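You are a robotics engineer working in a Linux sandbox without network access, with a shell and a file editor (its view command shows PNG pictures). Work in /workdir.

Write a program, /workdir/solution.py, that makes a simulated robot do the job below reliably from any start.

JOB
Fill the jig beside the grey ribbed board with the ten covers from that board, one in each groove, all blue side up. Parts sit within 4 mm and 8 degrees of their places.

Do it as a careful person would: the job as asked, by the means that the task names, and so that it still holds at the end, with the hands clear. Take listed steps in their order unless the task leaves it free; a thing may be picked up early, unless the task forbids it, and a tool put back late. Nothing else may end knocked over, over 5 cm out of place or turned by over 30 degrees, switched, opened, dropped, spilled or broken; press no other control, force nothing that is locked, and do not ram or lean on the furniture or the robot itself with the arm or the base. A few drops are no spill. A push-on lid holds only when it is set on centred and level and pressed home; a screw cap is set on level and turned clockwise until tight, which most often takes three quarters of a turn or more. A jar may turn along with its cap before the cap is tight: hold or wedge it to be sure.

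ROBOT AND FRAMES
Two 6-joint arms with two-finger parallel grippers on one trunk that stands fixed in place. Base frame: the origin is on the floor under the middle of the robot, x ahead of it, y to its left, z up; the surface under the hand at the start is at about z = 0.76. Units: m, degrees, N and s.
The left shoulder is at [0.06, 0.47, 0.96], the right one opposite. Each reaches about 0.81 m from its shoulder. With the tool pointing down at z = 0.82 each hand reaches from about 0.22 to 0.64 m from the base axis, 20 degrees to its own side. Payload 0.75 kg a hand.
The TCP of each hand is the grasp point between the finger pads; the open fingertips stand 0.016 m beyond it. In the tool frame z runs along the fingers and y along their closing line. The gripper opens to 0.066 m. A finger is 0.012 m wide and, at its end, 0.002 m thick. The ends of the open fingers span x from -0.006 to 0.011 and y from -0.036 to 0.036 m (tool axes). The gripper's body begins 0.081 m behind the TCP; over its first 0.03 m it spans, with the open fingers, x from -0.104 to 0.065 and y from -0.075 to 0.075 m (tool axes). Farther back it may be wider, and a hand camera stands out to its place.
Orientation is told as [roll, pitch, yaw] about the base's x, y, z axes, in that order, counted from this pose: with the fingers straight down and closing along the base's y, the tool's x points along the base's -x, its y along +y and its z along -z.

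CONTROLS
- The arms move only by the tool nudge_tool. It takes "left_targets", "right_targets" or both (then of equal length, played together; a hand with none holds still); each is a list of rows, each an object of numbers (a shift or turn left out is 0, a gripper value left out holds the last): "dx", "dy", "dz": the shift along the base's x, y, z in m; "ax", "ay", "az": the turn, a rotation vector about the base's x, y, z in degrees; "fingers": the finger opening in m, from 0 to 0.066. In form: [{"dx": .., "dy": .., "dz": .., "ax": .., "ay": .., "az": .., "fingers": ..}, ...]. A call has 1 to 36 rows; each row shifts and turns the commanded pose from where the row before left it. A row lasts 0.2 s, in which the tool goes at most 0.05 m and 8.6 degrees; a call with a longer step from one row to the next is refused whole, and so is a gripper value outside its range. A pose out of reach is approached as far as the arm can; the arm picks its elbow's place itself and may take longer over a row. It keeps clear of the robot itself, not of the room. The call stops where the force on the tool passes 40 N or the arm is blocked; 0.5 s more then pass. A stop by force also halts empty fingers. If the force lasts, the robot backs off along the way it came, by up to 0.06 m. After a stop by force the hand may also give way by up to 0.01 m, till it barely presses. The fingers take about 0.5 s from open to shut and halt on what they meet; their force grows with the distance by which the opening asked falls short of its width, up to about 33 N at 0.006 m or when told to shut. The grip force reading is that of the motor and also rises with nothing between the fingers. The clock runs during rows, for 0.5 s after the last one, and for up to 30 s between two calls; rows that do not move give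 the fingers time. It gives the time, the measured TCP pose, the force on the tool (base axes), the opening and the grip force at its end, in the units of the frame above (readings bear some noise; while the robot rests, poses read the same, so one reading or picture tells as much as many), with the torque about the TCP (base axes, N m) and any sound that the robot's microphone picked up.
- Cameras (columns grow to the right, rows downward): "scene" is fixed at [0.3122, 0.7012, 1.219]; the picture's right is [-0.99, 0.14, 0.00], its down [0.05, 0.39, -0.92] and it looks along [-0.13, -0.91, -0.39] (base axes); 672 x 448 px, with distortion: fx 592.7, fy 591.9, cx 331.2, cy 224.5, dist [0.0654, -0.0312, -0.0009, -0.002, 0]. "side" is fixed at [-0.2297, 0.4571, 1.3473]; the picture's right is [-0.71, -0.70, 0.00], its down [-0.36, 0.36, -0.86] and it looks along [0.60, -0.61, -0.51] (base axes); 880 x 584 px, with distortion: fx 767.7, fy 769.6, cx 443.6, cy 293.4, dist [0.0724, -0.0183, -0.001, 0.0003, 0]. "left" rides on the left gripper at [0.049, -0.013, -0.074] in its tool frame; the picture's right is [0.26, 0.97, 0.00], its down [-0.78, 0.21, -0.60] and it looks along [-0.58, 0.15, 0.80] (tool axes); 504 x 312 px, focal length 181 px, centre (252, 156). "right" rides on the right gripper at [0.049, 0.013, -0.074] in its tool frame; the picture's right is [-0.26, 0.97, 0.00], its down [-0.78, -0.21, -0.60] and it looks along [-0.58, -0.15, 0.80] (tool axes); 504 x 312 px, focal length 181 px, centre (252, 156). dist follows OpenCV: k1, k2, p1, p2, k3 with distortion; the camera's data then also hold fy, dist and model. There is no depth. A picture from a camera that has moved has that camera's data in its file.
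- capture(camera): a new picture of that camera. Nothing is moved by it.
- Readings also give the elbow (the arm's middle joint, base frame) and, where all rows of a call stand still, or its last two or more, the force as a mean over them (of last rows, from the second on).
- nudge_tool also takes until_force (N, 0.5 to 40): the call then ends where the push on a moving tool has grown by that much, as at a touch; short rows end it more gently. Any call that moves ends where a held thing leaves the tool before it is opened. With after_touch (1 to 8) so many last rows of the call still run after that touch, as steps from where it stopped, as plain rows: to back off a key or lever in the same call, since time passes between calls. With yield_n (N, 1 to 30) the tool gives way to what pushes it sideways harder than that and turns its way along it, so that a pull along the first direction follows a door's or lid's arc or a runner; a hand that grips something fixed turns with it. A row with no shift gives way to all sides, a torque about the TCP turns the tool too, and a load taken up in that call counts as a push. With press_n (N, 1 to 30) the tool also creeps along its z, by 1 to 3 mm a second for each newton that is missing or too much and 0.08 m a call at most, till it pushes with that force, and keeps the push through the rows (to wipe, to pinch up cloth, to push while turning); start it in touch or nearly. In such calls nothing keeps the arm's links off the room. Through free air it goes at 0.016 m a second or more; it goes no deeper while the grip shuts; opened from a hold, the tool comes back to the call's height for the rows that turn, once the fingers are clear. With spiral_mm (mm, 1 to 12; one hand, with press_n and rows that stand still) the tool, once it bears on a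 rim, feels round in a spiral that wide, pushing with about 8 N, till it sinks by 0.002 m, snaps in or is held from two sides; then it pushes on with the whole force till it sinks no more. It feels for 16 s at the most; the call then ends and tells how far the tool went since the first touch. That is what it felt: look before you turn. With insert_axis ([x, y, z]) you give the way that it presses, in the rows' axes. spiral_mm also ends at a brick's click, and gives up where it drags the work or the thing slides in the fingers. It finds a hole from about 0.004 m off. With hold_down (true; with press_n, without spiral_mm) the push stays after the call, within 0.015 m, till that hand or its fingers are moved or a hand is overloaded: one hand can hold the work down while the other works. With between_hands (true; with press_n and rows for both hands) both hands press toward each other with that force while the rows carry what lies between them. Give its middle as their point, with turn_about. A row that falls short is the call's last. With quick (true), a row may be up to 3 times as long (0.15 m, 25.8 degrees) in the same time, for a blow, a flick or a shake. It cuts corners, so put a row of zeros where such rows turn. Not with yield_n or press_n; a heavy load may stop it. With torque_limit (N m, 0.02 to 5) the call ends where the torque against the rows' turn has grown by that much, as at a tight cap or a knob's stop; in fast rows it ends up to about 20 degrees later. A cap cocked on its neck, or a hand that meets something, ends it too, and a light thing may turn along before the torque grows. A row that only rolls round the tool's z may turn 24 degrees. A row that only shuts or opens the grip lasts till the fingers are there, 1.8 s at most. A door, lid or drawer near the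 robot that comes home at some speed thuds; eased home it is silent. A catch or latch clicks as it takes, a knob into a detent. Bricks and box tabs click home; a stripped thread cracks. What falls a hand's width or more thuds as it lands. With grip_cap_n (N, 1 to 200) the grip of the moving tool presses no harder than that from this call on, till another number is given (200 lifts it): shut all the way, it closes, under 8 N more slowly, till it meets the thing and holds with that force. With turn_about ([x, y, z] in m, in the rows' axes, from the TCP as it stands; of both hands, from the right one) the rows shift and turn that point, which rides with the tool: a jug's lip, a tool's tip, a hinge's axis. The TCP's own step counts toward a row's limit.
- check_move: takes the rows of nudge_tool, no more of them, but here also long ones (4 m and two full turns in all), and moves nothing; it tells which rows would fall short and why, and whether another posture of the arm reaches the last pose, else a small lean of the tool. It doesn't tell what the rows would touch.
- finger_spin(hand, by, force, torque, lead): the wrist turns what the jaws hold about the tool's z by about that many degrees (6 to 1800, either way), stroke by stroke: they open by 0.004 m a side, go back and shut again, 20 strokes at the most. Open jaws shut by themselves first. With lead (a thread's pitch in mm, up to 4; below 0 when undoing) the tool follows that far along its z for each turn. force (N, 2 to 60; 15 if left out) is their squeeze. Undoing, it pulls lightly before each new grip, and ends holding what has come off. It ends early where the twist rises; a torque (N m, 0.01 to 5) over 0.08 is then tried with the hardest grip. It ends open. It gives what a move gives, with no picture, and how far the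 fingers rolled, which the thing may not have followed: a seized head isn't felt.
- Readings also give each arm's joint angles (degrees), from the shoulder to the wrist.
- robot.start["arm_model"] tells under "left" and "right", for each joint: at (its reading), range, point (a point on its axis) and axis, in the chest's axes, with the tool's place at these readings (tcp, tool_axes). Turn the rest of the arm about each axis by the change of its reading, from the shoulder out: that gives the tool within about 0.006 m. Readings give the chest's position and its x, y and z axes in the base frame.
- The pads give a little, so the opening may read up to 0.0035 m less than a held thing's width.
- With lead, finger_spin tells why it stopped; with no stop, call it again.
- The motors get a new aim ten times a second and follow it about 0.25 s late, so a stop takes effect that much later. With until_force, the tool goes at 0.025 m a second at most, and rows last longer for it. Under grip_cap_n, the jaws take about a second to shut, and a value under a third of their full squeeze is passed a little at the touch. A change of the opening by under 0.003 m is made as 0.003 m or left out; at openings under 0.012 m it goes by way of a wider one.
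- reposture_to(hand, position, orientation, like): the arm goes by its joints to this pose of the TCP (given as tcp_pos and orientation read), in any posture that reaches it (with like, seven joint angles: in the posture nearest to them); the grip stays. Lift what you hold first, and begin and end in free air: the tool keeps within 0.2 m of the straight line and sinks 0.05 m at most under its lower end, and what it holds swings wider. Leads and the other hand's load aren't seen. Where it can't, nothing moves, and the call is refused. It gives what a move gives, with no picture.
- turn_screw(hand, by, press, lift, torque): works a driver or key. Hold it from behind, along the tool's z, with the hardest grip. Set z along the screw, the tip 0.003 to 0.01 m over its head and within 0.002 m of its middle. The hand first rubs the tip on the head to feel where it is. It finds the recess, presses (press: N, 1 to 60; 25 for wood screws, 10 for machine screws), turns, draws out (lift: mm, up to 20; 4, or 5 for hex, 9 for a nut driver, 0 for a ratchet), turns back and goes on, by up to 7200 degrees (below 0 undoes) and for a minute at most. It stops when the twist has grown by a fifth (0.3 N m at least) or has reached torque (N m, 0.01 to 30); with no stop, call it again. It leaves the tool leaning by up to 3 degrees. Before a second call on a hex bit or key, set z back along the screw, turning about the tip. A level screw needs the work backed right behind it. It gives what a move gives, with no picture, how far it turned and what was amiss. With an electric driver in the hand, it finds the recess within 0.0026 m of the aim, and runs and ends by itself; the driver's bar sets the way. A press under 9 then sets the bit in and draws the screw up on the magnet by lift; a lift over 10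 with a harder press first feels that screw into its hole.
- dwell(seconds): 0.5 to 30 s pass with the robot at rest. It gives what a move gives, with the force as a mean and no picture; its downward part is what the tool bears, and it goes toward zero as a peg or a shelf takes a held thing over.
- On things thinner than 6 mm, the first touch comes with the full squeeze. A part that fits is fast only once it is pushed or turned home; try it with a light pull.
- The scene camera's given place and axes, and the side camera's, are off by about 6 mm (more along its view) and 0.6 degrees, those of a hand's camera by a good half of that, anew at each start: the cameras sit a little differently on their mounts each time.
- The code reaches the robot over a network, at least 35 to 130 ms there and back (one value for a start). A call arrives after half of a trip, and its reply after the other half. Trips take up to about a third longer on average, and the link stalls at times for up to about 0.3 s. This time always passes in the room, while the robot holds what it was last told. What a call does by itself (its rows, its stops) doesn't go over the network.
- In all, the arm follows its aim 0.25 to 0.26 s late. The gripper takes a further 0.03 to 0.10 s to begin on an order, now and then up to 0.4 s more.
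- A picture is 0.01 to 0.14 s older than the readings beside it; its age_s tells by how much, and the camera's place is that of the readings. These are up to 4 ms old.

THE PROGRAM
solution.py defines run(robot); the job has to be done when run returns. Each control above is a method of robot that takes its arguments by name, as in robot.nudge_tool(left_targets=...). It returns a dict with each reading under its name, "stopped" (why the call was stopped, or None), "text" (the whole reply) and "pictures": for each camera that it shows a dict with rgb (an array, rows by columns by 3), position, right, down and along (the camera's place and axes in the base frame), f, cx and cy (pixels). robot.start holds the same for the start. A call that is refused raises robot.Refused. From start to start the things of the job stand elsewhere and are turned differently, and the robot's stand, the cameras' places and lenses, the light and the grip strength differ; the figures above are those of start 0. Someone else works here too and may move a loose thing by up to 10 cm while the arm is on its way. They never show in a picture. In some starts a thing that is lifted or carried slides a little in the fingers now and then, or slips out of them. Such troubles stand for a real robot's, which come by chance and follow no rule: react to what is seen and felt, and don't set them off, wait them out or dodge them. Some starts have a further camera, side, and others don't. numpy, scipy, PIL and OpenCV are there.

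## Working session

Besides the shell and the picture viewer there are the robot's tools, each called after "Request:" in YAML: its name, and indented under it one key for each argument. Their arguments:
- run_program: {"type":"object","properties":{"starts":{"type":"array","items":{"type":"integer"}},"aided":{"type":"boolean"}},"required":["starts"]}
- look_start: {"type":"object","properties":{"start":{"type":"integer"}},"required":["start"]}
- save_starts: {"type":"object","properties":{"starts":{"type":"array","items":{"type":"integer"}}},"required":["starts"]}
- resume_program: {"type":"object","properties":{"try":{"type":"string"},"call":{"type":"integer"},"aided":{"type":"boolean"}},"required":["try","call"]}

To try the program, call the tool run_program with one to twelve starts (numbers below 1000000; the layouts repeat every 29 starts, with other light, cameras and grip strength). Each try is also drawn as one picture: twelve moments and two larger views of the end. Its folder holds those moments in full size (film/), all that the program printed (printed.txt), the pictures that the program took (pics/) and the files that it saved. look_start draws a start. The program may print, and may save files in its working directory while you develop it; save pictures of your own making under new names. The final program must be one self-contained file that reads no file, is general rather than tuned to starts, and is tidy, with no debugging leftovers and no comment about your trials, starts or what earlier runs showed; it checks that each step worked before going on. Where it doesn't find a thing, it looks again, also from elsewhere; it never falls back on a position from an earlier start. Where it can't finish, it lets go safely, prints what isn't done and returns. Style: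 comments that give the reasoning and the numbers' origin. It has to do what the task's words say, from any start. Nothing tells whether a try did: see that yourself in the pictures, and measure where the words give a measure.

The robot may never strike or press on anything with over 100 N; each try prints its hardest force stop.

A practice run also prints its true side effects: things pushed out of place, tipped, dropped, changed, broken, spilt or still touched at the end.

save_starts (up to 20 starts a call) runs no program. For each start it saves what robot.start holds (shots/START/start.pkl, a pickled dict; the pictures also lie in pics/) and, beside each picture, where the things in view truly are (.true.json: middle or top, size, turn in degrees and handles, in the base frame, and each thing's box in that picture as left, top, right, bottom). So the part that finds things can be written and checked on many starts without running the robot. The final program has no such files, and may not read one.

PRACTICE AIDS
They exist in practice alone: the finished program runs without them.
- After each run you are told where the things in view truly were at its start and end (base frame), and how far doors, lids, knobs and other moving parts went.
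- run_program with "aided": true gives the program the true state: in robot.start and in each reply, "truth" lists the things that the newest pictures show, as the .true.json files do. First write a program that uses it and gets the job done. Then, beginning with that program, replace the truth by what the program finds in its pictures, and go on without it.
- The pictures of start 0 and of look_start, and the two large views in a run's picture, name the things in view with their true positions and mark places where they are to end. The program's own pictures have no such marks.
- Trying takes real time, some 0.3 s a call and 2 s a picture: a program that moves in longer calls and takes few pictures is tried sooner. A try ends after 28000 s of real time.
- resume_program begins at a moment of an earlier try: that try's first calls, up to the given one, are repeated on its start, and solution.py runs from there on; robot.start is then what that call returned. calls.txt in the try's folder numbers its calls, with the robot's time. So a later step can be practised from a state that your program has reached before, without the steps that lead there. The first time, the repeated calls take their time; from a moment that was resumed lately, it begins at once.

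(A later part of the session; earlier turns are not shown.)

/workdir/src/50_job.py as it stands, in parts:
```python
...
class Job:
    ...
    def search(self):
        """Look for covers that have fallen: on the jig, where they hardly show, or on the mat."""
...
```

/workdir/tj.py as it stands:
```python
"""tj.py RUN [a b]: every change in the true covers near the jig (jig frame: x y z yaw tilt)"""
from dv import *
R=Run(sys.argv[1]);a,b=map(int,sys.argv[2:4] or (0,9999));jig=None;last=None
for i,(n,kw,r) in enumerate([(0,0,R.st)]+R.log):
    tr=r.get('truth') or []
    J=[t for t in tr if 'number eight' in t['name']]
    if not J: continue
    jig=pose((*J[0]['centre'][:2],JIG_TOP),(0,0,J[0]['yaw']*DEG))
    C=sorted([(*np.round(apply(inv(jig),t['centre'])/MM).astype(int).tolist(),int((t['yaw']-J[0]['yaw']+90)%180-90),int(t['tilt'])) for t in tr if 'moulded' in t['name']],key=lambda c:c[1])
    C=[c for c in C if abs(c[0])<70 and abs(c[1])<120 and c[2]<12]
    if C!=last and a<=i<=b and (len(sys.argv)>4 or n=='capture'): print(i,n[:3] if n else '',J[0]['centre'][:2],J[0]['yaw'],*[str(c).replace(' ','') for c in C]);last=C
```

```bash
cd /workdir; cat > pr.py <<'E'
"""pr.py RUN a b [pattern to drop]: printed lines between two calls"""
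import sys,re
a,b=int(sys.argv[2]),int(sys.argv[3]);drop=sys.argv[4] if len(sys.argv)>4 else 'band|  level|  roll |picture|  jig |  board '
n=0
for l in open(f'runs/{sys.argv[1]}/printed.txt'):
    l=l.rstrip()
    if not l: continue
    m=re.match(r'\[(\d+)\]',l)
    if m: n=int(m[1])
    if a<=n<=b and not re.search(drop,l):
        m=re.search(r' cover (True|False) .* (\d+) ([\d.]+)$',l)
        if m and float(m[3])<0.4: continue
        print(l[:190])
E
python3 pr.py 029_start42 160 330; python3 tj.py 029_start42 60 830 | cut -c1-220
```

```text
[163]     cover True [279.8  64.3 776.1] -86 55 0.95
[163]   away [ 1.6 -0.7 -5.9 -0.7 -1.5  8.6]
[165]     cover True [279.9  64.1 776.2] -86 54 0.93
[165]   away [-0.4  0.1 -2.5  0.   0.1 -0.2]
[166]    settle 0 [ 1.3  0.2 -1.6]
[167]    settle 1 [ 1.5  0.3 -2.1]
[168]    settle 2 [-0.6  0.2 -0.9]
[169]    settle 3 [-0.2 -1.  -0.7]
[170]   shut 0.0123 [ 0.4 -0.4 -0.8]
[172]    held [-0.5  0.4 -0.3 -0.  -0.7 -0.5] tip in cover [ 9.2 -0.3 -2.1] 29 0.91 [0.2 0.2 1.  1.  2.8 0.5]
[172] fill right 4 1
[174]    held [-0.7  0.4 -0.6  0.  -1.4 -0.2] tip in cover [ 9.4 -0.3 -1.9] 30 0.94 [0.2 0.2 1.  1.  2.8 0.5]
[174]   miss [ 4.4 -6.2 26.4  0.1  0.1  7.3] fall 6.1
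[175]    settle 0 [ 1.2  1.  -1.1]
Setback: the cover has rolled on edge in the right hand.
Setback: the right hand has lost its cover.
[187]     cover True [ 319.5 -133.5  781.1] 82 29 1.0
[191]  filled [0 0 0 0 1 1 1 1 1 1] askew [4 5] rolls [  0.    0.    0.    0.    0.  -12.6   6.7  -1.5  -0.6  -1. ]
[194]     cover True [439.5  91.7 776. ] -83 58 1.0
[194]     cover False [326.2  68.8 771.2] -77 58 1.0
[194]     cover False [386.  161.8 771. ] -79 53 0.91
[194]     cover False [384.2 162.4 775.7] -79 55 0.95
[194]     cover False [325.2  71.  776.3] -77 57 0.98
[194]  stock 4 6 [(True, array([ 319., -136.,  783.]))]
[194] choose right True [ 318.7 -136.4  783. ] -98 lean 0 effort -495
[197]     on jig (array([ 1.9, -0.6,  7. ]), 180)
[197]   away [-0.9 -1.7  1.2 -0.1  0.1 -0.1]
[198]    settle 0 [-0.4 -0.  -1.1]
[199]    settle 1 [ 1.8 -0.3 -0.9]
[200]    settle 2 [ 1.  -0.5 -1.1]
[201]    settle 3 [ 1.3 -0.1 -0.6]
[202]   shut 0.0056 [ 0.6  1.5 -1.3]
[206]     on jig (array([ 1.5, -1. ,  7. ]), 180)
[206]   away [ 1.1 -0.1 -1.6 -0.4 -0.   0.2]
[207]    settle 0 [ 1.1 -0.  -1.9]
[208]    settle 1 [ 0.8  0.5 -1.3]
[209]    settle 2 [ 0.4  0.8 -1. ]
[210]    settle 3 [ 1.1  0.6 -1.1]
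[211]    settle 4 [ 0.4 -0.1 -1.2]
[212]    settle 5 [ 0.2  0.4 -1.1]
[213]    settle 6 [ 1.1 -1.5 -1.2]
[214]    settle 7 [ 0.4 -0.8 -1.3]
[215]    settle 8 [ 0.1  0.2 -1. ]
[216]   shut 0.0043 [-0.5  2.9 -0.4]
Setback: the fingers don't close on a cover.
[229]  filled [0 0 0 0 0 1 1 1 1 1] askew [5] rolls [ 0.   0.   0.   0.   0.  11.9 -0.5 -1.6 -1.2 -2.7]
[232]     cover True [439.8  91.5 776. ] -83 58 1.0
[232]     cover False [326.7  68.4 771.1] -77 58 1.0
[232]     cover False [387.  161.8 771. ] -80 55 0.95
[232]     cover False [385.1 162.3 775.8] -80 56 0.97
[232]     cover False [325.7  70.6 776.1] -77 58 1.0
[239]     cover True [515.6 -65.9 765.1] -90 25 0.43
[241]     cover True [432.   72.2 781. ] -91 52 0.9
[241]     cover False [387.9 148.1 776. ] -87 57 0.98
[241]     cover False [318.6  63.9 775.8] -84 57 0.98
[241]     cover False [387.9 148.2 776. ] -87 57 0.98
[241]     cover False [318.6  63.9 775.8] -84 57 0.98
[245]     cover True [436.6  74.9 780.8] -90 56 0.97
[245]     cover True [516.3 -48.  765.1] 88 15 0.42
[245]     cover False [514.8  76.2 760. ] -90 29 0.5
[250]     cover True [434.3 105.1 781. ] -80 33 0.94
[250]     cover False [325.5  79.4 776.2] -76 57 0.98
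[250]     cover False [325.5  79.4 776.2] -76 56 0.97
[252]     cover True [439.7  88.9 780.9] -82 57 0.98
[252]     cover False [329.   64.7 776.2] -76 49 0.98
[252]     cover False [387.1 156.4 775.8] -79 56 0.97
[252]     cover False [481.3 286.5 760.1] -84 41 0.71
[252]     cover False [518.4  73.5 760. ] -82 27 0.47
[256]     cover False [497.1 280.5 760.9] -84 43 0.74
[256]     cover False [507.6 322.7 759.5] 8 34 0.59
[256]     cover False [478.9 447.6 760.5] 94 42 0.72
[256]     cover False [488.  423.2 764.7] 5 27 0.66
[256]  stock 7 5 [(False, array([481., 287., 760.])), (False, array([497., 281., 761.])), (False, array([479., 448., 761.])), (False, array([488., 423., 765.]))]
[256] press 5 True
[262]    settle 0 [ 0.2  1.3 -0.3]
[263]    settle 1 [ 0.4  0.4 -0.6]
[264]    settle 2 [ 0.5  0.5 -0.3]
[266]    settle 0 [0.5 0.1 0.2]
[267]   pressed [-0.9  0.1 -0.3] 8.8
[275]  filled [0 0 0 0 0 1 1 1 1 1] askew [] rolls [ 0.   0.   0.   0.   0.   1.2  1.  -1.2 -2.7 -2.8]
[275] choose left True [441.7  86.6 776. ] 97 lean 0 effort 45
[278]     cover True [438.9  79.9 775.8] 98 56 0.97
[278]   away [ 0.1  6.6 -3.3  1.1 -0.  -0.5]
[279]    settle 0 [-0.9  0.8  1.5]
[280]    settle 1 [ 0.5 -0.1 -0. ]
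[281]   shut 0.0125 [ 0.3 -0.2  0.1]
[283]    held [ 0.2 -0.1 -0.3 -0.  -0.6 -0.2] tip in cover [ 8.4  0.1 -3.2] 34 0.94 [0.2 0.2 0.8 1.  1.5 0.4]
[283] put left [285.9  48.4 771. ]
[286]    held [ 0.4  0.1 -0.2 -0.  -1.4 -0. ] tip in cover [ 8.2 -0.1 -3.4] 33 0.94 [0.2 0.2 0.8 1.  1.5 0.4]
[286] put left [280. -30. 760.]
[289]    held [ 0.2 -0.2  0.8  0.   0.3 -0. ] tip in cover [ 8.5  0.2 -4.2] 34 0.97 [0.2 0.2 0.8 1.  1.4 0.4]
[290]    settle 0 [ 0.9 -0.1  0.5]
[292] choose right True [280. -30. 765.] -90 lean 0 effort 6
[296]     cover True [277.3 -30.6 765. ] -98 58 1.0
[296]   away [ 4.3  0.7 -1.2 -1.1 -0.1  7.8]
[297]    settle 0 [0.2 0.3 1. ]
[298]   felt 3.0 -1.3539003399090088
[299]   felt 6.0 -1.3479463732501973
[302]     cover True [277.1 -31.  765.4] -98 53 0.93
[302]   away [-1.   0.9  0.3  1.2  0.1 -0.1]
[303]    settle 0 [0.1 0.  0.3]
[304]   shut 0.0125 [-0.1 -0.   0.3]
[306]    held [ 0.1  0.4  0.4 -0.1  1.9 -0.2] tip in cover [ 9.1 -0.3 -3.7] 28 0.9 [0.2 0.2 1.  1.  2.5 0.5]
[306] fill right 4 1
Setback: the right hand has lost its cover.
[318]  filled [0 0 0 0 0 1 1 1 1 1] askew [] rolls [ 0.   0.   0.   0.   0.   1.8  1.  -1.  -2.6 -2.5]
[321]     cover False [386.7 162.2 770.8] -80 58 1.0
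[321]     cover False [326.8  69.1 771.4] -77 58 1.0
[321]     cover False [325.7  71.5 776.5] -77 58 1.0
[328]     cover True [467.3  55.6 765.4] -92 26 0.45
[328]     cover False [390.4 149.5 775.8] -86 56 0.97
[328]     cover False [321.8  65.2 776.5] -86 28 1.0
[328]     cover False [390.3 149.5 775.9] -86 57 0.98
[328]     cover True [254.2 -32.3 765.1] 82 54 0.98
60 cap [0.32, -0.14] -96.0 (1,-67,0,0,0) (-1,-51,0,0,0) (1,-37,0,1,0)
76 cap [0.32, -0.14] -96.0 (1,-67,0,0,0) (-1,-51,0,0,0) (1,-37,0,1,0) (0,-22,6,0,2)
79 cap [0.32, -0.14] -96.0 (1,-67,0,0,0) (-1,-51,0,0,0) (1,-37,0,0,0) (0,-22,0,0,0)
93 cap [0.32, -0.14] -96.0 (1,-67,0,0,0) (-1,-51,0,0,0) (1,-37,0,0,0) (0,-22,0,0,0) (-1,10,3,-11,180)
138 cap [0.32, -0.14] -96.0 (1,-67,0,0,0) (-1,-51,0,0,0) (1,-37,0,0,0) (0,-22,0,0,0) (1,-8,9,1,1) (-1,10,3,-11,180)
140 cap [0.32, -0.14] -96.0 (1,-67,0,0,0) (-1,-51,0,0,0) (1,-37,0,0,0) (0,-22,0,0,0) (0,-8,7,0,1) (-1,10,3,-11,180)
143 cap [0.32, -0.14] -96.0 (1,-67,0,0,0) (-1,-51,0,0,0) (1,-37,0,0,0) (0,-22,0,0,0) (0,-7,0,0,0) (-1,12,2,-6,166)
187 cap [0.32, -0.14] -96.0 (1,-67,0,0,0) (-1,-51,0,0,0) (1,-37,0,0,0) (0,-22,0,0,0) (2,-10,1,0,22) (-2,0,3,0,8) (0,12,2,0,161)
206 cap [0.318, -0.14] -96.0 (1,-66,0,0,0) (-1,-51,0,0,0) (1,-37,0,0,0) (1,-22,0,0,0) (2,-9,1,0,15) (-1,4,4,0,34) (1,11,2,0,164)
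225 cap [0.317, -0.141] -96.0 (0,-66,0,0,0) (-1,-51,0,0,0) (0,-37,0,0,0) (0,-22,0,0,0) (2,-8,0,0,0) (-1,4,2,0,155) (1,17,2,0,161)
271 cap [0.317, -0.141] -96.0 (0,-66,0,0,0) (-1,-51,0,0,0) (0,-37,0,0,0) (0,-22,0,0,0) (2,-8,0,0,0) (-2,5,1,0,166) (1,19,1,0,165)
357 cap [0.317, -0.141] -96.0 (0,-66,0,0,0) (-1,-51,0,0,0) (0,-37,0,0,0) (0,-22,0,0,0) (2,-8,0,0,0) (1,19,1,0,165)
```

```bash
cd /workdir; python3 pr.py 029_start42 84 135; echo ......; python3 pr.py 029_start42 330 830 'band|  level|  roll |picture|  jig |  board |settle|held|miss '; python3 tj.py 029_start42 330 1800 | cut -c1-220
```

```text
[85]    held [ 0.6  0.3 -0.1 -0.1 -0.1 -0.1] tip in cover [ 7.8 -0.3 -2.9] 31 0.97 [0.9 0.2 1.  1.  2.9 0.5]
[85] fill right 5 1
Setback: the right hand has lost its cover.
[97]  filled [0 0 0 0 0 0 1 1 1 1] askew [] rolls [ 0.   0.   0.   0.   0.   0.  -0.5  0.1 -0.   3.8]
[100]     cover True [423.1 166.7 775.9] -85 58 1.0
[100]     cover True [347.1 153.7 776. ] -76 57 0.98
[100]     cover True [438.4  91.4 776. ] -83 58 1.0
[100]     cover False [325.3  68.3 771.2] -77 58 1.0
[100]     cover False [385.5 161.8 771. ] -80 56 0.97
[100]     cover False [383.6 162.3 775.8] -80 57 0.98
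[100]     cover False [324.4  70.3 776.2] -77 57 0.98
[103]     cover True [458.6   4.  765. ] 87 23 0.4
[107]     cover True [349.7 145.5 780.8] -84 57 0.98
[107]     cover True [425.4 150.5 780.8] -93 53 0.91
[107]     cover True [432.7  74.3 781.1] -91 48 0.83
[107]     cover True [432.8  74.7 781. ] -92 49 0.84
[107]     cover False [319.2  66.2 775.8] -84 58 1.0
[107]     cover False [388.5 150.7 776. ] -86 58 1.0
[107]     cover False [388.5 150.6 776. ] -86 58 1.0
[113]     cover True [436.5  73.7 781. ] -89 58 1.0
[113]     cover False [322.8  66.1 776.3] -83 23 1.0
[113]     cover True [516.  -46.1 765.2] 89 26 0.46
[118]     cover True [347.4 159.  780.5] -75 57 0.98
[118]     cover True [437.5 100.  780.8] -81 55 0.95
[118]     cover True [420.2 173.7 780.9] -81 27 1.0
[118]     cover False [385.2 166.9 775.7] -78 54 0.93
[118]     cover False [327.6  74.9 776.3] -76 57 0.98
[118]     cover False [327.6  74.9 776.3] -76 57 0.98
[118]     cover False [385.2 166.8 775.7] -78 54 0.93
[120]     cover True [352.2 146.  780.2] -76 52 0.9
[120]     cover True [426.7 159.8 780.2] -84 58 1.0
[120]     cover True [442.1  86.3 780.8] -83 48 0.98
[120]     cover False [330.9  62.5 776.2] -76 56 0.97
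[120]     cover False [389.2 154.1 775.3] -79 57 0.98
[120]     cover False [482.3 282.8 759.8] -85 32 0.55
[120]     cover False [518.2  70.8 760. ] -83 28 0.48
[124]     cover True [532.7 183.9 765.2] -85 24 0.48
[124]     cover True [528.3 220.4 766.3] -84 30 0.52
[124]     cover False [498.9 274.5 760.6] -84 44 0.76
[124]     cover False [480.7 444.6 760.1] 91 39 0.67
[124]     cover False [493.8 421.  763.7] 3 31 0.65
[124]     cover False [506.6 318.9 760.3] 6 27 0.47
[124]  stock 7 4 [(False, array([499., 274., 761.])), (False, array([481., 445., 760.]))]
[124] choose left True [351.4 145.2 776. ] 104 lean 30 effort 37
[127]     cover True [359.  150.1 775.9] 104 43 1.0
[127]   away [-8.1 -3.3 -3.6  0.5 -0.8 -0. ]
[128]    settle 0 [ 0.9 -0.6 -0.1]
[129]   shut 0.0124 [ 1.4 -0.3 -0.3]
[131]    held [-2.9 -0.1 -0.4  0.1 -0.9  0. ] tip in cover [10.8  0.1 -0.8] 35 0.95 [0.5 0.2 0.9 1.  2.4 0.4]
[131] fill left 5 0
[133]    held [ 0.4 -0.2  0.6  0.1  0.9  0.1] tip in cover [10.5  0.2 -1.3] 35 0.97 [0.5 0.2 0.9 1.  2.4 0.4]
[133]   miss [ 10.7 -17.6  23.   -1.4   2.1   1.2] fall 7.3
[135]    held [ 0.6 -0.4  0.6  0.1  2.7 -0.1] tip in cover [10.3  0.5 -1. ] 25 0.69 [0.6 0.2 0.9 1.  2.7 0.4]
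[135]   miss [ 0.4 -3.3 22.3  0.2  1.6  0. ] fall 6.9
......
[332]     cover False [325.8  67.7 776. ] -83 57 0.98
[332]     cover False [515.6  83.  760. ] -91 53 0.96
[337]     cover False [323.5  72.5 776.4] -77 57 0.98
[337]     cover False [381.8 164.  775.5] -79 58 1.0
[343]     cover False [385.3 149.5 775.7] -79 49 0.96
[343]     cover False [326.5  58.3 776.3] -77 35 0.95
[343]     cover False [472.6 292.  760.2] -83 29 0.5
[343]     cover False [490.7 252.4 760. ] 5 31 0.53
[343]     cover False [514.2  63.5 760.1] -84 27 0.47
[343]     cover False [510.9 105.3 760.1] -87 26 0.45
[345]     cover False [472.3 451.7 761.3] 94 37 0.64
[347]     cover False [491.5 413.2 760.2] 2 35 0.6
[347]     cover False [470.4 435.5 760.7] -88 25 0.43
[347]     cover False [493.1 269.8 759. ] -84 41 0.71
[347]  stock 5 5 [(True, array([254., -32., 765.])), (False, array([493., 270., 759.])), (False, array([ 373., -159.,  776.]))]
[347] choose right False [ 373.3 -159.   776. ] 88 lean 0 effort -360
[351]     on jig (array([  0.7, -10.4,   0. ]), 0)
[351]   away [ 46.7 -21.7  -0.9  -0.1   0.1   6.3]
[353]     on jig (array([ 1.1, -5.8,  0. ]), 0)
[353]   away [ 6.6  1.5 -0.9 -0.  -0.2 -0. ]
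[355]   shut 0.0611 [ 0.2  0.1 -0. ]
[357] put right [370. -60. 760.]
[369]  filled [0 0 0 0 0 1 1 1 1 1] askew [] rolls [ 0.   0.   0.   0.   0.   1.3  0.4 -1.3 -1.7 -3. ]
[372]     cover False [325.9  68.6 771.2] -77 58 1.0
[372]     cover False [385.8 161.4 770.9] -79 58 1.0
[372]     cover False [325.   70.6 776.3] -77 58 1.0
[372]     cover False [383.9 161.8 775.9] -79 58 1.0
[375]     cover True [254.6 -31.9 765.3] 82 58 1.0
[375]     cover False [369.1 -60.1 760.5] -90 58 1.0
[378]     cover False [375.9 165.3 775.5] -79 58 1.0
[378]     cover False [317.6  73.7 776.3] -76 58 1.0
[378]     cover False [375.9 165.3 775.6] -79 58 1.0
[378]     cover True [263.4 -26.4 768.8] -89 53 0.91
[378]     cover False [380.6 -45.7 760.1] -83 56 0.97
[378]  stock 5 5 [(True, array([255., -32., 765.])), (False, array([369., -60., 760.])), (False, array([381., -46., 760.]))]
[378] choose right True [254.6 -31.9 765.3] 82 lean 0 effort 6
[381]     cover True [251.1 -34.9 765.5] 82 52 1.0
[381]   away [ 3.7  2.7 -1.   1.1  0.3  0.6]
[383]   felt 3.0 -1.2240259411555598
[384]   felt 6.0 -1.2962441635790967
[387]     cover True [251.2 -34.7 765.4] 82 56 0.97
[387]   away [ 0.3 -1.   0.2 -1.4  0.2 -0.5]
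[389]   shut 0.0124 [-1.  -0.4 -0.2]
[391] fill right 4 1
[405] choose left False [378.6 166.6 770.9] 101 lean 0 effort 105
[408]     cover False [391.6 154.8 771.4] 102 52 0.96
[408]   away [-10.7  11.4   0.    0.4   1.5  -1.1]
[410]     cover False [390.3 154.1 771.2] 102 57 0.98
[410]   away [ 1.6 -0.1 -0.8 -0.3  0.  -0.2]
[413]   shut 0.0125 [ 0.  -0.6 -0.4]
[415] turn over left
[422]   face [13.6 14.1  9.5  0.4 -0.5  0.3] 52 0.9 [0.6 0.1 2.6 2.9 2.8 0.3]
[424]   face [ 0.6 -0.7  0.2  1.4  1.1  0.2] 56 0.97 [0.2 0.2 1.3 2.7 1.6 0.3]
[431] put right [310. -30. 760.]
[438] choose right True [310. -30. 765.] -90 lean 0 effort 6
[440]     cover True [309.4 -29.7 766. ] -90 58 1.0
[440]   away [ 1.1 -0.2 -0.6 -0.5 -0.3  0.1]
[442]   felt 3.0 0.4667358714597336
[445]     cover True [309.5 -29.6 765.3] -90 58 1.0
[445]   away [ 0.  -0.3  0.7  0.2  0.1  0.2]
[448]   shut 0.0122 [-0.1 -0.8 -0.2]
[450] fill right 3 1
[457] choose left False [331.5  59.9 771.2] -75 lean 0 effort 107
[460]     cover False [318.7  67.9 771.2] -76 51 0.98
[460]   away [12.  -7.6 -0.7 -1.1 -0.7  0.4]
[462]     cover False [319.3  69.2 771.1] -75 57 0.98
[462]   away [-0.9 -1.5 -0.6  0.8 -0.  -0.2]
[466]   shut 0.0126 [-0.3  0.9 -2.4]
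[468] turn over left
[474]   face [13.9 12.6  7.2  0.5  0.7 -1.1] 50 0.86 [0.7 0.1 2.8 2.9 2.8 0.3]
[476]   face [ 0.1 -0.5  1.2  0.8  0.9  0.4] 51 0.88 [0.3 0.2 1.4 2.8 1.8 0.4]
[482] put right [280. -30. 760.]
[488] choose right True [280. -30. 765.] -90 lean 0 effort 6
[490]     cover True [280.2 -30.  765.7] -90 56 0.97
[490]   away [-1.3  0.1 -0.7 -0.3 -0.2  0.4]
[492]   felt 3.0 0.5885295030941817
[495]     cover True [280.4 -29.8 765.4] -90 58 1.0
[495]   away [ 0.3 -0.2  0.4  0.1 -0.1 -0.1]
[497]   shut 0.0124 [-0.8 -0.4 -0.4]
[499] fill right 2 1
[506] choose left False [380.6 -45.7 760.1] 97 lean 15 effort 124
Setback: a cover isn't where it was.
[518]     cover True [ 340.1 -140.2  781.1] 82 26 0.9
[522]  filled [0 0 1 1 1 1 1 1 1 1] askew [3 4 5] rolls [ 0.   0.  -3.3  0.  34.2 15.3  1.1 -1.5 -1.8 -2.7]
[527]     cover False [378.3 -53.9 760.1] -83 58 1.0
[529]     cover False [511.5  75.9 760.1] -84 29 0.51
[529]     cover False [509.  115.3 760.2] -89 29 0.58
[531]     cover False [377.9 -40.9 765. ] -83 50 0.86
[534]     cover True [521.1 -76.  765.1] -90 27 0.47
[534]     cover False [371.4 -61.8 763.7] -89 41 0.98
[536]     cover False [367.7 -67.5 759.9] -89 58 1.0
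[536]  stock 2 8 [(False, array([378., -54., 760.])), (False, array([368., -68., 760.]))]
[536] press 3 True
[544]   pressed [-1.6 -0.6 -2.7] 9.2
[548]     cover True [ 342.9 -138.6  781.1] 82 26 0.9
[552]  filled [0 0 1 1 1 1 1 1 1 1] askew [3 4 5] rolls [ 0.   0.  -5.8  0.  27.1 10.2  0.6 -1.3 -1.8 -3. ]
[552] press 3 True
[562]   pressed [-2.1 -0.3 -2.4] 9.0
[566]     cover True [ 343.6 -136.4  781.1] 82 26 0.9
[570]  filled [0 0 1 1 1 1 1 1 1 1] askew [3 4 5] rolls [ 0.   0.  -4.5  0.  27.6 15.8  1.5 -0.5 -1.2 -2.9]
[570] press 3 True
[580]   pressed [ 0.4 -0.1 -2.9] 9.3
[584]     cover True [ 342.8 -136.6  781.1] 82 26 0.9
[588]  filled [0 0 1 1 1 1 1 1 1 1] askew [3 4] rolls [ 0.   0.  -5.3  0.  27.4  4.1 -0.8 -2.4 -2.1 -4. ]
[588] press 4 True
[606]     cover True [ 311.  -136.9  780.8] 83 44 0.76
[610]  filled [0 0 1 1 0 1 1 1 1 1] askew [2 3 5] rolls [  0.    0.  -15.2 -16.3   0.    0.    1.2  -0.7  -2.4  -2.1]
[616]     cover False [370.9 -64.  760. ] -90 35 1.0
[618]     cover False [369.9 -67.6 765.1] -90 40 0.98
[620]     cover True [470.3  63.4 765.7] -90 36 0.62
[620]     cover False [367.4 -61.3 765. ] -90 58 1.0
[622]     cover False [373.2 -63.6 764.5] -90 58 1.0
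[624]     cover False [369.3 -58.3 764.6] -89 58 1.0
[624]     cover False [514.9  82.4 760.1] -90 54 0.93
[633]     cover False [474.9 289.8 760.3] -84 24 0.41
[633]     cover False [511.8 106.4 760.1] -87 27 0.47
[633]     cover False [514.8  66.  760.2] -84 29 0.5
[635]     cover False [474.2 453.7 761.6] 94 37 0.64
[637]     cover False [492.8 416.1 759.4] 2 34 0.59
[637]     cover False [472.7 438.2 760.8] -88 26 0.45
[637]     cover False [494.3 271.5 759.8] -85 35 0.6
[637]  stock 2 7 [(False, array([371., -64., 760.]))]
[637] press 2 True
[646]   pressed [ 0.4 -0.1 -0.7] 9.2
[650]     cover True [ 311.4 -137.1  781. ] 83 46 0.79
[654]  filled [0 0 1 1 0 1 1 1 1 1] askew [5] rolls [ 0.   0.  -4.6 -3.6  0.   0.   0.2 -2.  -2.1 -2.9]
[654] press 5 True
[666]   pressed [1.3 0.2 0. ] 8.5
[674]  filled [0 0 1 1 0 1 1 1 1 1] askew [] rolls [ 0.   0.  -4.4 -4.9  0.   2.  -0.7 -2.7 -2.9 -3.1]
[674] choose left True [474.3  68.1 765.7] 97 lean 30 effort 47
Setback: a cover isn't where it was.
[689]  filled [0 0 1 1 0 1 1 1 1 1] askew [] rolls [ 0.   0.  -3.9 -3.9  0.   3.9  0.3 -1.3 -1.9 -2. ]
[694]     cover True [508.9 174.4 765.3] -85 31 0.53
[694]     cover False [511.7  72.2 760.1] -83 25 0.57
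[697]     cover True [516.9 -46.4 765.3] -90 28 0.48
[697]     cover False [368.  -59.  760.4] -89 58 1.0
[697]     cover False [515.   78.6 760.1] -91 38 0.66
[700]     cover True [506.5 227.8 765.1] -85 24 0.45
[700]     cover False [477.6 293.9 760.2] -84 39 0.67
[700]     cover False [514.6  73.9 760. ] -83 28 0.48
[700]     cover False [478.2 262.1 760. ] 5 23 0.4
[703]     cover False [363.2 -63.7 765.3] -90 46 0.98
[705]     cover True [514.6 -78.2 765.2] 88 26 0.45
[710]     cover False [494.2 424.8 759.9] 2 38 0.66
[710]     cover False [497.4 279.6 760.6] -84 40 0.69
[710]     cover False [476.4 444.6 763.4] -91 41 0.71
[710]     cover False [505.  321.7 762.6] 9 28 0.5
[710]  stock 5 7 [(False, array([368., -59., 760.])), (False, array([478., 294., 760.])), (False, array([494., 425., 760.])), (False, array([497., 280., 761.])), (False, array([476., 445., 7
[710] choose left False [476.4 444.6 763.4] -91 lean 0 effort 105
[712]     cover False [488.6 435.8 765.5] -89 24 0.52
Setback: a cover isn't where it was.
[726]  filled [0 0 1 1 0 1 1 1 1 1] askew [] rolls [ 0.   0.  -4.2 -4.5  0.   3.1 -0.4 -2.  -3.  -3.1]
[731]     cover False [520.7 282.6 759.8] -74 27 0.63
[731]     cover False [505.4 454.  759.6] -86 42 0.72
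[731]     cover False [519.3 477.9 762.1] 4 31 0.53
[731]     cover False [509.3 567.6 760.3] 9 29 0.5
[731]     cover False [489.1 587.  760.1] 83 16 0.44
[733]     cover False [505.1 289.1 760. ] -85 40 0.73
[733]     cover False [487.3 438.9 759.6] -87 37 0.64
[733]     cover False [504.1 417.  759.6] 1 27 0.47
[737]     cover False [485.1 278.2 759.6] -86 40 0.69
[737]     cover False [500.4 256.  762.5] 1 33 0.57
[737]  stock 3 7 [(False, array([505., 454., 760.])), (False, array([505., 289., 760.])), (False, array([485., 278., 760.]))]
[737] choose left False [505.4 454.  759.6] 94 lean 0 effort 105
Setback: a cover isn't where it was.
[752]  filled [0 0 1 1 0 1 1 1 1 1] askew [] rolls [ 0.   0.  -4.6 -5.   0.   3.  -0.4 -1.6 -2.8 -3.1]
[757]     cover False [504.6 454.  759.9] -85 43 0.74
[757]     cover False [651.6 481.7 760.3] 1 33 0.57
[757]     cover False [509.  567.8 760.3] 9 28 0.48
[757]     cover False [655.1 413.3 760.5] 1 26 0.45
[757]     cover False [636.5 589.5 759.2] 11 26 0.45
[759]     cover False [483.  439.8 760. ] -88 34 0.59
[759]     cover False [502.6 269.8 760.4] -84 41 0.71
[759]     cover False [500.7 418.2 759.9] 1 29 0.67
[759]     cover False [593.8 421.4 760.5] 1 20 0.8
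[759]  stock 4 7 [(False, array([505., 454., 760.])), (False, array([503., 270., 760.])), (False, array([501., 418., 760.])), (False, array([594., 421., 760.]))]
[759] choose left False [502.6 269.8 760.4] 96 lean 0 effort 106
[761]     cover False [482.5 273.2 758.3] 97 24 0.51
Setback: a cover isn't where it was.
[773]  filled [0 0 1 1 0 1 1 1 1 1] askew [] rolls [ 0.   0.  -4.4 -4.4  0.   2.7 -0.  -2.7 -2.3 -3.7]
[778]     cover False [490.3 418.3 760.4] 2 36 0.62
[778]     cover False [488.2 295.7 759.4] -83 42 0.72
[778]     cover False [635.4 266.1 759.7] 6 36 0.62
[780]     cover True [524.8 192.7 765.7] -85 25 0.43
[780]     cover False [490.1 281.1 764.4] -84 43 0.75
[780]     cover False [490. 424. 760.] 2 37 0.64
[780]     cover False [474.4 446.9 760.4] -87 40 0.69
[782]     cover True [506.9 210.3 765.1] -85 26 0.46
[782]     cover False [476.  296.2 760.1] -85 38 0.66
[782]     cover False [515.2  69.2 760. ] -79 24 0.41
[789]     cover True [528.7 -57.5 765.1] -91 25 0.43
[789]     cover True [527.6 -94.3 765.2] -92 16 0.42
[789]     cover False [375.3 -60.2 760.3] -90 58 1.0
[789]  stock 3 7 [(False, array([488., 296., 759.])), (False, array([474., 447., 760.])), (False, array([375., -60., 760.]))]
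[789] choose left False [488.2 295.7 759.4] 97 lean 0 effort 110
[792]     cover False [485.5 294.3 758.6] 95 29 0.5
Setback: a cover isn't where it was.
[804]  filled [0 0 1 1 0 1 1 1 1 1] askew [] rolls [ 0.   0.  -3.9 -3.9  0.   4.5  1.  -0.6 -3.6 -3.2]
[809]     cover True [650.  297.7 765.6] -84 34 0.59
[809]     cover False [497.1 417.2 759.2] 1 40 0.71
[809]     cover False [477.7 445.6 762.8] -90 23 0.4
[809]     cover False [498.9 271.  760.1] -85 37 0.64
[809]     cover False [510.  316.3 758.4] 10 28 0.48
[809]     cover False [618.6 327.4 759.3] 7 47 0.81
[811]     cover False [496.1 415.5 763.3] 1 35 0.6
[811]     cover False [477.5 436.6 762.8] -90 26 0.45
[811]     cover False [498.6 270.7 759.6] -85 37 0.64
[813]     cover False [498.5 257.6 759.2] 4 36 0.62
[813]     cover False [478.2 288.3 759.8] -85 25 0.43
[813]     cover False [516.5  66.9 760. ] -83 29 0.5
[817]     cover True [464.4 145.2 764.9] -79 31 0.6
[817]  stock 3 7 [(False, array([497., 417., 759.])), (False, array([619., 327., 759.]))]
[817] choose left True [464.4 145.2 764.9] 101 lean 30 effort 44
Setback: the board isn't where it was.
330 cap [0.317, -0.141] -96.0 (0,-66,0,0,0) (-1,-51,0,0,0) (0,-37,0,0,0) (0,-22,0,0,0) (2,-8,0,0,0) (-2,5,1,0,166) (1,19,1,0,165)
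357 cap [0.317, -0.141] -96.0 (0,-66,0,0,0) (-1,-51,0,0,0) (0,-37,0,0,0) (0,-22,0,0,0) (2,-8,0,0,0) (1,19,1,0,165)
864 cap [0.317, -0.141] -96.0 (0,-66,0,0,0) (-1,-51,0,0,0) (0,-37,0,0,0) (0,-22,0,0,0) (2,-8,0,0,0) (2,5,1,0,17) (-1,10,4,0,163) (-1,23,0,0,0) (0,37,0,0,0)
907 cap [0.317, -0.141] -96.0 (0,-66,0,0,0) (-1,-51,0,0,0) (0,-37,0,0,0) (0,-22,0,0,0) (2,-8,0,0,0) (2,5,1,0,25) (-1,6,7,0,2) (2,15,3,0,167) (-1,27,2,0,43) (0,37,0,0,0)
909 cap [0.317, -0.141] -96.0 (0,-66,0,0,0) (-1,-51,0,0,0) (0,-37,0,0,0) (0,-22,0,0,0) (2,-8,0,0,0) (3,4,1,0,27) (-1,7,6,0,2) (3,15,3,0,171) (0,27,3,-1,52) (0,37,0,0,0)
912 cap [0.317, -0.141] -96.0 (0,-66,0,0,0) (-1,-51,0,0,0) (0,-37,0,0,0) (0,-22,0,0,0) (2,-8,0,0,0) (3,4,1,0,24) (0,7,6,0,14) (3,15,2,0,166) (0,27,2,0,49) (0,37,0,0,0)
965 cap [0.318, -0.14] -96.0 (1,-66,0,0,0) (-1,-51,0,0,0) (1,-37,0,0,0) (1,-22,0,0,0) (3,-8,0,0,0) (4,4,1,0,23) (0,11,5,0,14) (3,19,1,0,164) (0,28,3,0,14) (0,39,1,0,18)
983 cap [0.318, -0.14] -96.0 (1,-66,0,0,0) (-1,-51,0,0,0) (1,-37,0,0,0) (1,-22,0,0,0) (3,-8,0,0,0) (4,4,1,0,23) (0,11,5,0,14) (3,19,1,0,164) (0,33,3,0,18) (0,41,1,0,29)
1001 cap [0.318, -0.14] -96.0 (1,-66,0,0,0) (-1,-51,0,0,0) (1,-37,0,0,0) (1,-22,0,0,0) (3,-8,0,0,0) (1,5,5,-3,0) (3,7,0,0,0) (2,20,1,0,166) (0,33,3,0,18) (0,41,1,0,29)
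1021 cap [0.318, -0.14] -96.0 (1,-66,0,0,0) (-1,-51,0,0,0) (1,-37,0,0,0) (1,-22,0,0,0) (2,-10,1,0,19) (4,1,3,0,6) (3,10,1,0,37) (2,21,1,0,169) (0,33,3,0,18) (0,41,1,0,29)
1066 cap [0.318, -0.14] -96.0 (1,-66,0,0,0) (-1,-51,0,0,0) (1,-37,0,0,0) (1,-22,0,0,0) (3,-9,0,0,12) (3,8,0,0,0) (2,21,2,0,170) (0,33,3,0,18) (0,41,1,0,29)
1096 cap [0.318, -0.14] -96.0 (1,-66,0,0,0) (-1,-51,0,0,0) (1,-37,0,0,0) (1,-22,0,0,0) (3,-9,0,0,12) (3,7,0,0,0) (3,20,1,0,166) (1,37,0,0,0)
1168 cap [0.318, -0.14] -96.0 (1,-66,0,0,0) (-1,-51,0,0,0) (1,-37,0,0,0) (1,-22,0,0,0) (3,-9,0,0,12) (3,7,0,0,0) (3,20,1,0,167) (0,21,7,0,2) (1,37,0,0,0)
1170 cap [0.318, -0.14] -96.0 (1,-66,0,0,0) (-1,-51,0,0,0) (1,-37,0,0,0) (1,-22,0,0,0) (3,-9,0,0,12) (3,7,0,0,0) (3,20,1,0,167) (2,22,6,0,1) (1,37,0,0,0)
1173 cap [0.318, -0.14] -96.0 (1,-66,0,0,0) (-1,-51,0,0,0) (1,-37,0,0,0) (1,-22,0,0,0) (3,-9,0,0,11) (3,7,0,0,0) (3,20,1,0,166) (1,25,5,0,39) (1,38,0,0,0)
1191 cap [0.318, -0.14] -96.0 (1,-66,0,0,0) (-1,-51,0,0,0) (1,-37,0,0,0) (1,-22,0,0,0) (3,-9,0,0,11) (3,7,0,0,0) (3,20,1,0,166) (1,25,5,0,39) (1,38,0,0,0) (0,50,7,0,3)
1194 cap [0.318, -0.14] -96.0 (1,-66,0,0,0) (-1,-51,0,0,0) (1,-37,0,0,0) (1,-22,0,0,0) (3,-9,0,0,11) (3,7,0,0,0) (3,20,1,0,166) (1,25,5,0,39) (1,38,0,0,0) (2,52,6,0,2)
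1197 cap [0.318, -0.14] -96.0 (1,-66,0,0,0) (-1,-51,0,0,0) (1,-37,0,0,0) (1,-22,0,0,0) (3,-9,0,0,11) (3,7,0,0,0) (3,20,1,0,166) (1,25,5,0,39) (1,38,0,0,0) (1,52,0,0,0)
1222 cap [0.319, -0.14] -96.0 (1,-67,0,0,0) (-1,-52,0,0,0) (1,-38,0,0,0) (1,-23,0,0,0) (3,-9,0,0,9) (4,2,1,0,37) (2,15,3,0,175) (2,23,4,0,69) (1,37,0,0,0) (1,51,0,0,0)
1235 cap [0.319, -0.14] -96.0 (1,-67,0,0,0) (-1,-52,0,0,0) (1,-38,0,0,0) (1,-23,0,0,0) (3,-9,0,0,9) (4,4,1,0,22) (3,16,2,0,161) (1,28,3,0,143) (1,37,0,0,0) (1,51,0,0,0)
1275 cap [0.319, -0.14] -96.0 (1,-67,0,0,0) (-1,-52,0,0,0) (1,-38,0,0,0) (1,-23,0,0,0) (3,-9,0,0,8) (3,6,0,0,0) (3,20,1,0,166) (1,30,5,0,163) (1,37,0,0,0) (1,51,0,0,0)
1288 cap [0.319, -0.14] -96.0 (1,-66,0,0,0) (-1,-52,0,0,0) (1,-37,0,0,0) (1,-22,0,-1,0) (3,-7,0,0,0) (3,7,0,0,0) (3,20,1,0,166) (1,31,5,0,160) (1,37,0,0,0) (1,52,0,0,0)
1333 cap [0.319, -0.14] -96.0 (1,-66,0,0,0) (-1,-52,0,0,0) (1,-37,0,0,0) (1,-22,0,-1,0) (3,-7,0,0,0) (3,7,0,0,0) (3,32,5,-1,180) (1,37,0,0,0) (1,52,0,0,0)
1561 cap [0.319, -0.14] -96.0 (1,-66,0,0,0) (-1,-52,0,0,0) (1,-37,0,0,0) (1,-22,0,-1,0) (3,-7,0,0,0) (3,7,0,0,0) (2,25,1,0,164) (1,39,1,0,14) (1,52,0,0,0)
1572 cap [0.319, -0.14] -96.0 (1,-66,0,0,0) (-1,-52,0,0,0) (1,-37,0,0,0) (1,-22,0,-1,0) (3,-7,0,0,0) (3,8,0,0,0) (1,39,1,0,16) (1,52,0,0,0)
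1602 cap [0.319, -0.14] -96.0 (1,-66,0,0,0) (-1,-52,0,0,0) (1,-37,0,0,0) (1,-22,0,-1,0) (3,-7,0,0,0) (3,8,0,0,0) (1,37,0,0,0) (1,52,0,0,0)
1645 cap [0.319, -0.14] -96.0 (1,-66,0,0,0) (-1,-52,0,0,0) (1,-37,0,0,0) (1,-22,0,-1,0) (3,-7,0,0,0) (3,8,0,0,0) (-13,21,2,2,176) (1,37,0,0,0) (1,52,0,0,0)
```

View /workdir/runs/029_start42/film.png

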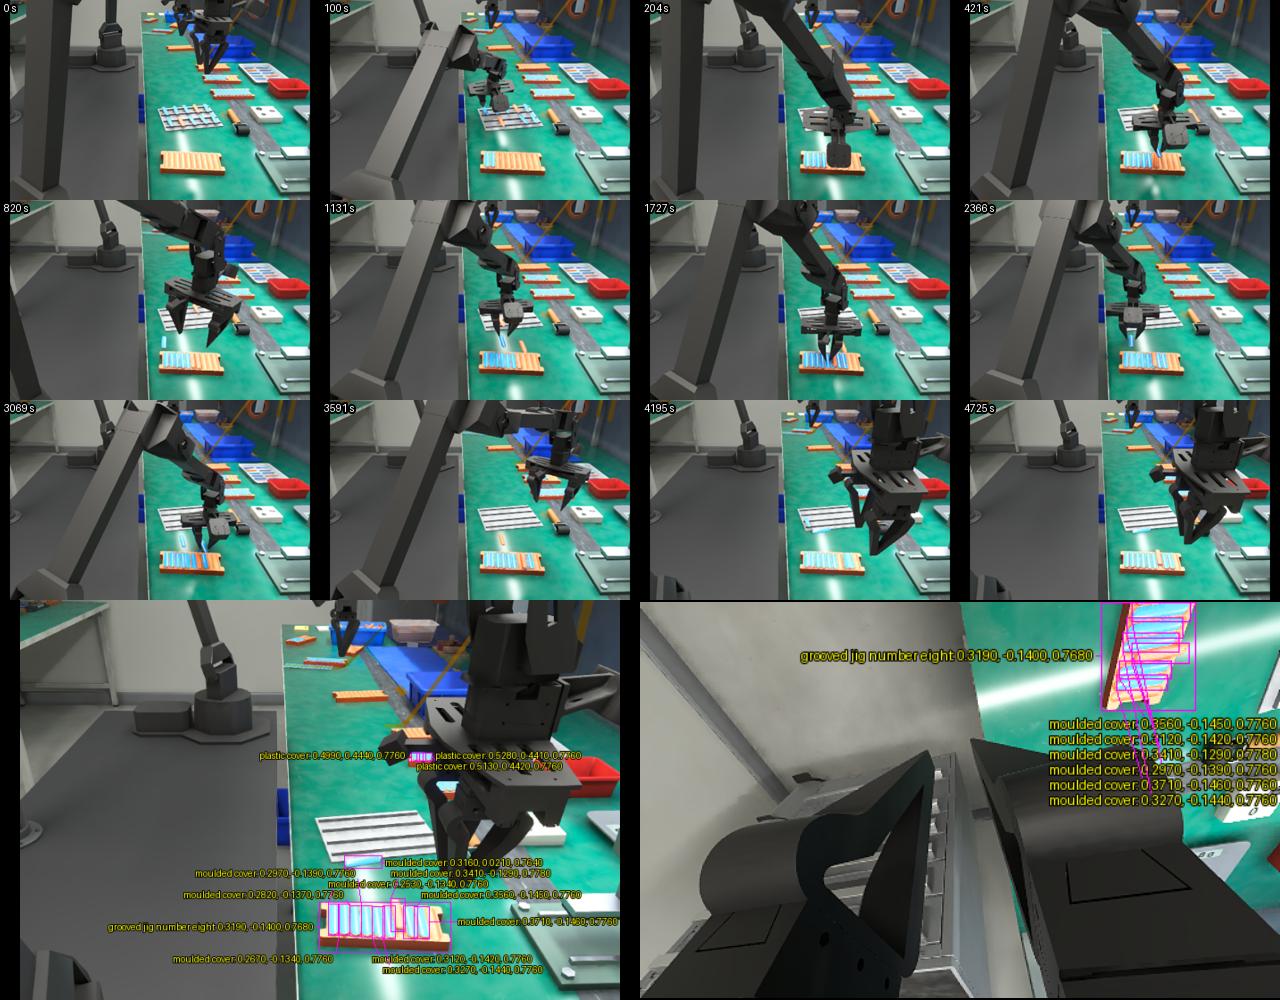

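```bash
cd /workdir; cat m26.py; cat m27.py; cat src/90_dev.py; cat build.py; ls runs | tr '\n' ' '
```

```text
"""true tilt of blue covers just after the pick, against the side error"""
from dv import *
import glob,re
for d in sorted(sum([glob.glob(f'runs/{a}*') for a in sys.argv[1:]],[])):
    try: R=Run(d[5:])
    except Exception: continue
    out=[]
    for l in open(d+'/printed.txt'):
        m=re.match(r'\[(\d+)\]   shut (\S+) \[([^\]]*)\]',l)
        if not m: continue
        i=int(m[1])-1;n,kw,r=R.log[i];side='left' if 'left_targets' in kw else 'right';tcp=np.array(r[side+'_tcp_pos'])
        def near(r): return min([t for t in r.get('truth') or [] if 'moulded' in t['name']],key=lambda t:np.linalg.norm(t['centre']-tcp),default=None)
        a,b=near(R.log[i-1][2]),near(r)
        if a and b and a['tilt']<90:
            y=np.radians(a['yaw']);dy=(np.array(b['centre'])-a['centre'])@[-np.sin(y),np.cos(y),0]/MM
            out.append(f"{side[0]}{b['tilt']}({abs(dy):.0f})"+('' if .0085<float(m[2])<.015 else '!')+('' if abs(a['centre'][2]-.773)<.0011 else '*'))
    print(d[5:],*out)
"""natural slips: what the hand did, and where the cover came to rest"""
from dv import *
import glob
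tot=0
for d in sorted(sum([glob.glob(f'runs/{a}*') for a in sys.argv[1:]],[])):
    try: st,log=pickle.load(open(d+'/log.pkl','rb'))
    except Exception: continue
    last=dict(st);carry=0;out=[]
    for i,(n,kw,r) in enumerate(log):
        if n=='nudge_tool' and not r.get('injected'):
            s='left' if 'left_targets' in kw else 'right';rows=kw[s+'_targets']
            if .0085<last[s+'_width']<.015 and last[s+'_gripper_force']>5 and 'fingers' not in rows[0] and 'left_width' in r:
                carry+=len(rows)
                if r[s+'_width']<.0085 and not log[min(i+1,len(log)-1)][2].get('injected'):
                    out.append(f"{i+1}:{s[0]} w={r[s+'_width']*1e3:.1f} h={r[s+'_tcp_pos'][2]-.776:.3f} {'stop' if r['stopped'] else ''}")
        last.update({k:v for k,v in r.items() if k.startswith(('left_','right_'))})
    if carry: print(d[5:],carry,*out,sep=' | ')


import pickle as _pk, copy as _cp, time as _tm
np.set_printoptions(precision=1, suppress=True, linewidth=220)
_SPY = []; INJECT = 0; DROPS = 3; SEED = 0
def note(*a): print(f'[{len(_SPY[0].log) if _SPY else 0}]', *a)
def trace(p):
    s = _SPY[0]; s.pics += 1
    s.log[-1][2]['state'] = dict(tip=p.tip.copy(), mount=p.mount.copy(), doubt=np.array(p.doubt))
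    note('  picture', s.pics, s.log[-1][1]['camera'])
class Spy:
    """Development only: records calls and replies."""
    def __init__(s, r): s._r = r; s.log = []; s.start = r.start; s.Refused = r.Refused; s.pics = s.drops = 0; s.last = {k: v for k, v in r.start.items() if k != "pictures"}; s.rng = np.random.default_rng(int(abs(r.start["left_tcp_pos"][0] * 1e4 + r.start["right_tcp_pos"][1] * 7e5)) + SEED)
    def __getattr__(s, name):
        f = getattr(s._r, name)
        def call(**kw):
            side = 'left' if 'left_targets' in kw else 'right'
            rows = kw.get(side + '_targets', []); L = s.last
            k = s.rng.geometric(INJECT) if INJECT and s.drops < DROPS else 99
            if k <= len(rows) and len(rows) > 3 and 'fingers' not in rows[0] and .0085 < L[side + '_width'] < .015 and L[side + '_gripper_force'] > 5:
                rows = [dict(r) for r in rows[:k]]; rows[max(k - 2, 0)]['fingers'] = .02
                f(**{side + '_targets': rows}); d = f(**{side + '_targets': [dict(fingers=0)] * 3})
                d['injected'] = True; s.drops += 1; note('inject')
                s.log.append((name, {side + '_targets': rows}, dict(L, pictures=None)))
            else: d = f(**kw)
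            if 'left_width' in d: s.last = {k: v for k, v in d.items() if k != 'pictures'}
            e = {k: v for k, v in d.items() if k not in ('pictures',)}
            if d.get('pictures'):
                e['pictures'] = {c: dict(p, rgb=cv2.imencode('.png', p['rgb'])[1]) for c, p in d['pictures'].items()}
            s.log.append((name, _cp.deepcopy(kw), e)); return d
        return call
_run = run
def run(robot):
    spy = Spy(robot); _SPY[:] = [spy]
    try: _run(spy)
    except BaseException:
        import traceback; print(traceback.format_exc())
    finally:
        _pk.dump((spy.start, spy.log), open('log.pkl', 'wb'))
        print('cpu', _tm.process_time())
        print('\n' * 4000)
import sys
final = 'final' in sys.argv
parts = ['10_geom', '30_vision', '40_arm', '50_job'] + ([] if final else ['90_dev'])
s = ''.join(open(f'src/{p}.py').read() for p in parts)
for a in sys.argv[1:]:
    if a.endswith('.py'): s += open(a).read()
if final: s = ''.join(l for l in s.splitlines(True) if not l.rstrip().endswith('# DEV'))
compile(s, 'solution.py', 'exec')
open('solution.py', 'w').write(s)
print(len(s.splitlines()), 'lines')
002_start1 004_start0 005_start0 006_start0 006_start1 006_start2 007_start0 008_start0 009_start0 009_start15 009_start24 009_start27 009_start3 009_start30 011_start0 012_start0 013_start0 013_start3 014_start0 014_start3 015_start1 015_start2 015_start4 015_start5 015_start6 015_start7 016_start2 016_start4 016_start6 016_start7 017_start2 017_start6 018_start6 019_start2 019_start4 019_start6 019_start7 019_start8 019_start9 020_start9 021_start10 021_start13 021_start21 021_start27 021_start35 021_start6 022_start6 023_start1 023_start11 023_start14 023_start16 023_start3 023_start5 024_start12 024_start2 024_start27 024_start42 025_start16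 025_start20 025_start27 025_start8 026_start14 026_start27 026_start5 026_start8 027_start14 028_start12 028_start16 028_start20 028_start3 029_start14 029_start16 029_start42 
```

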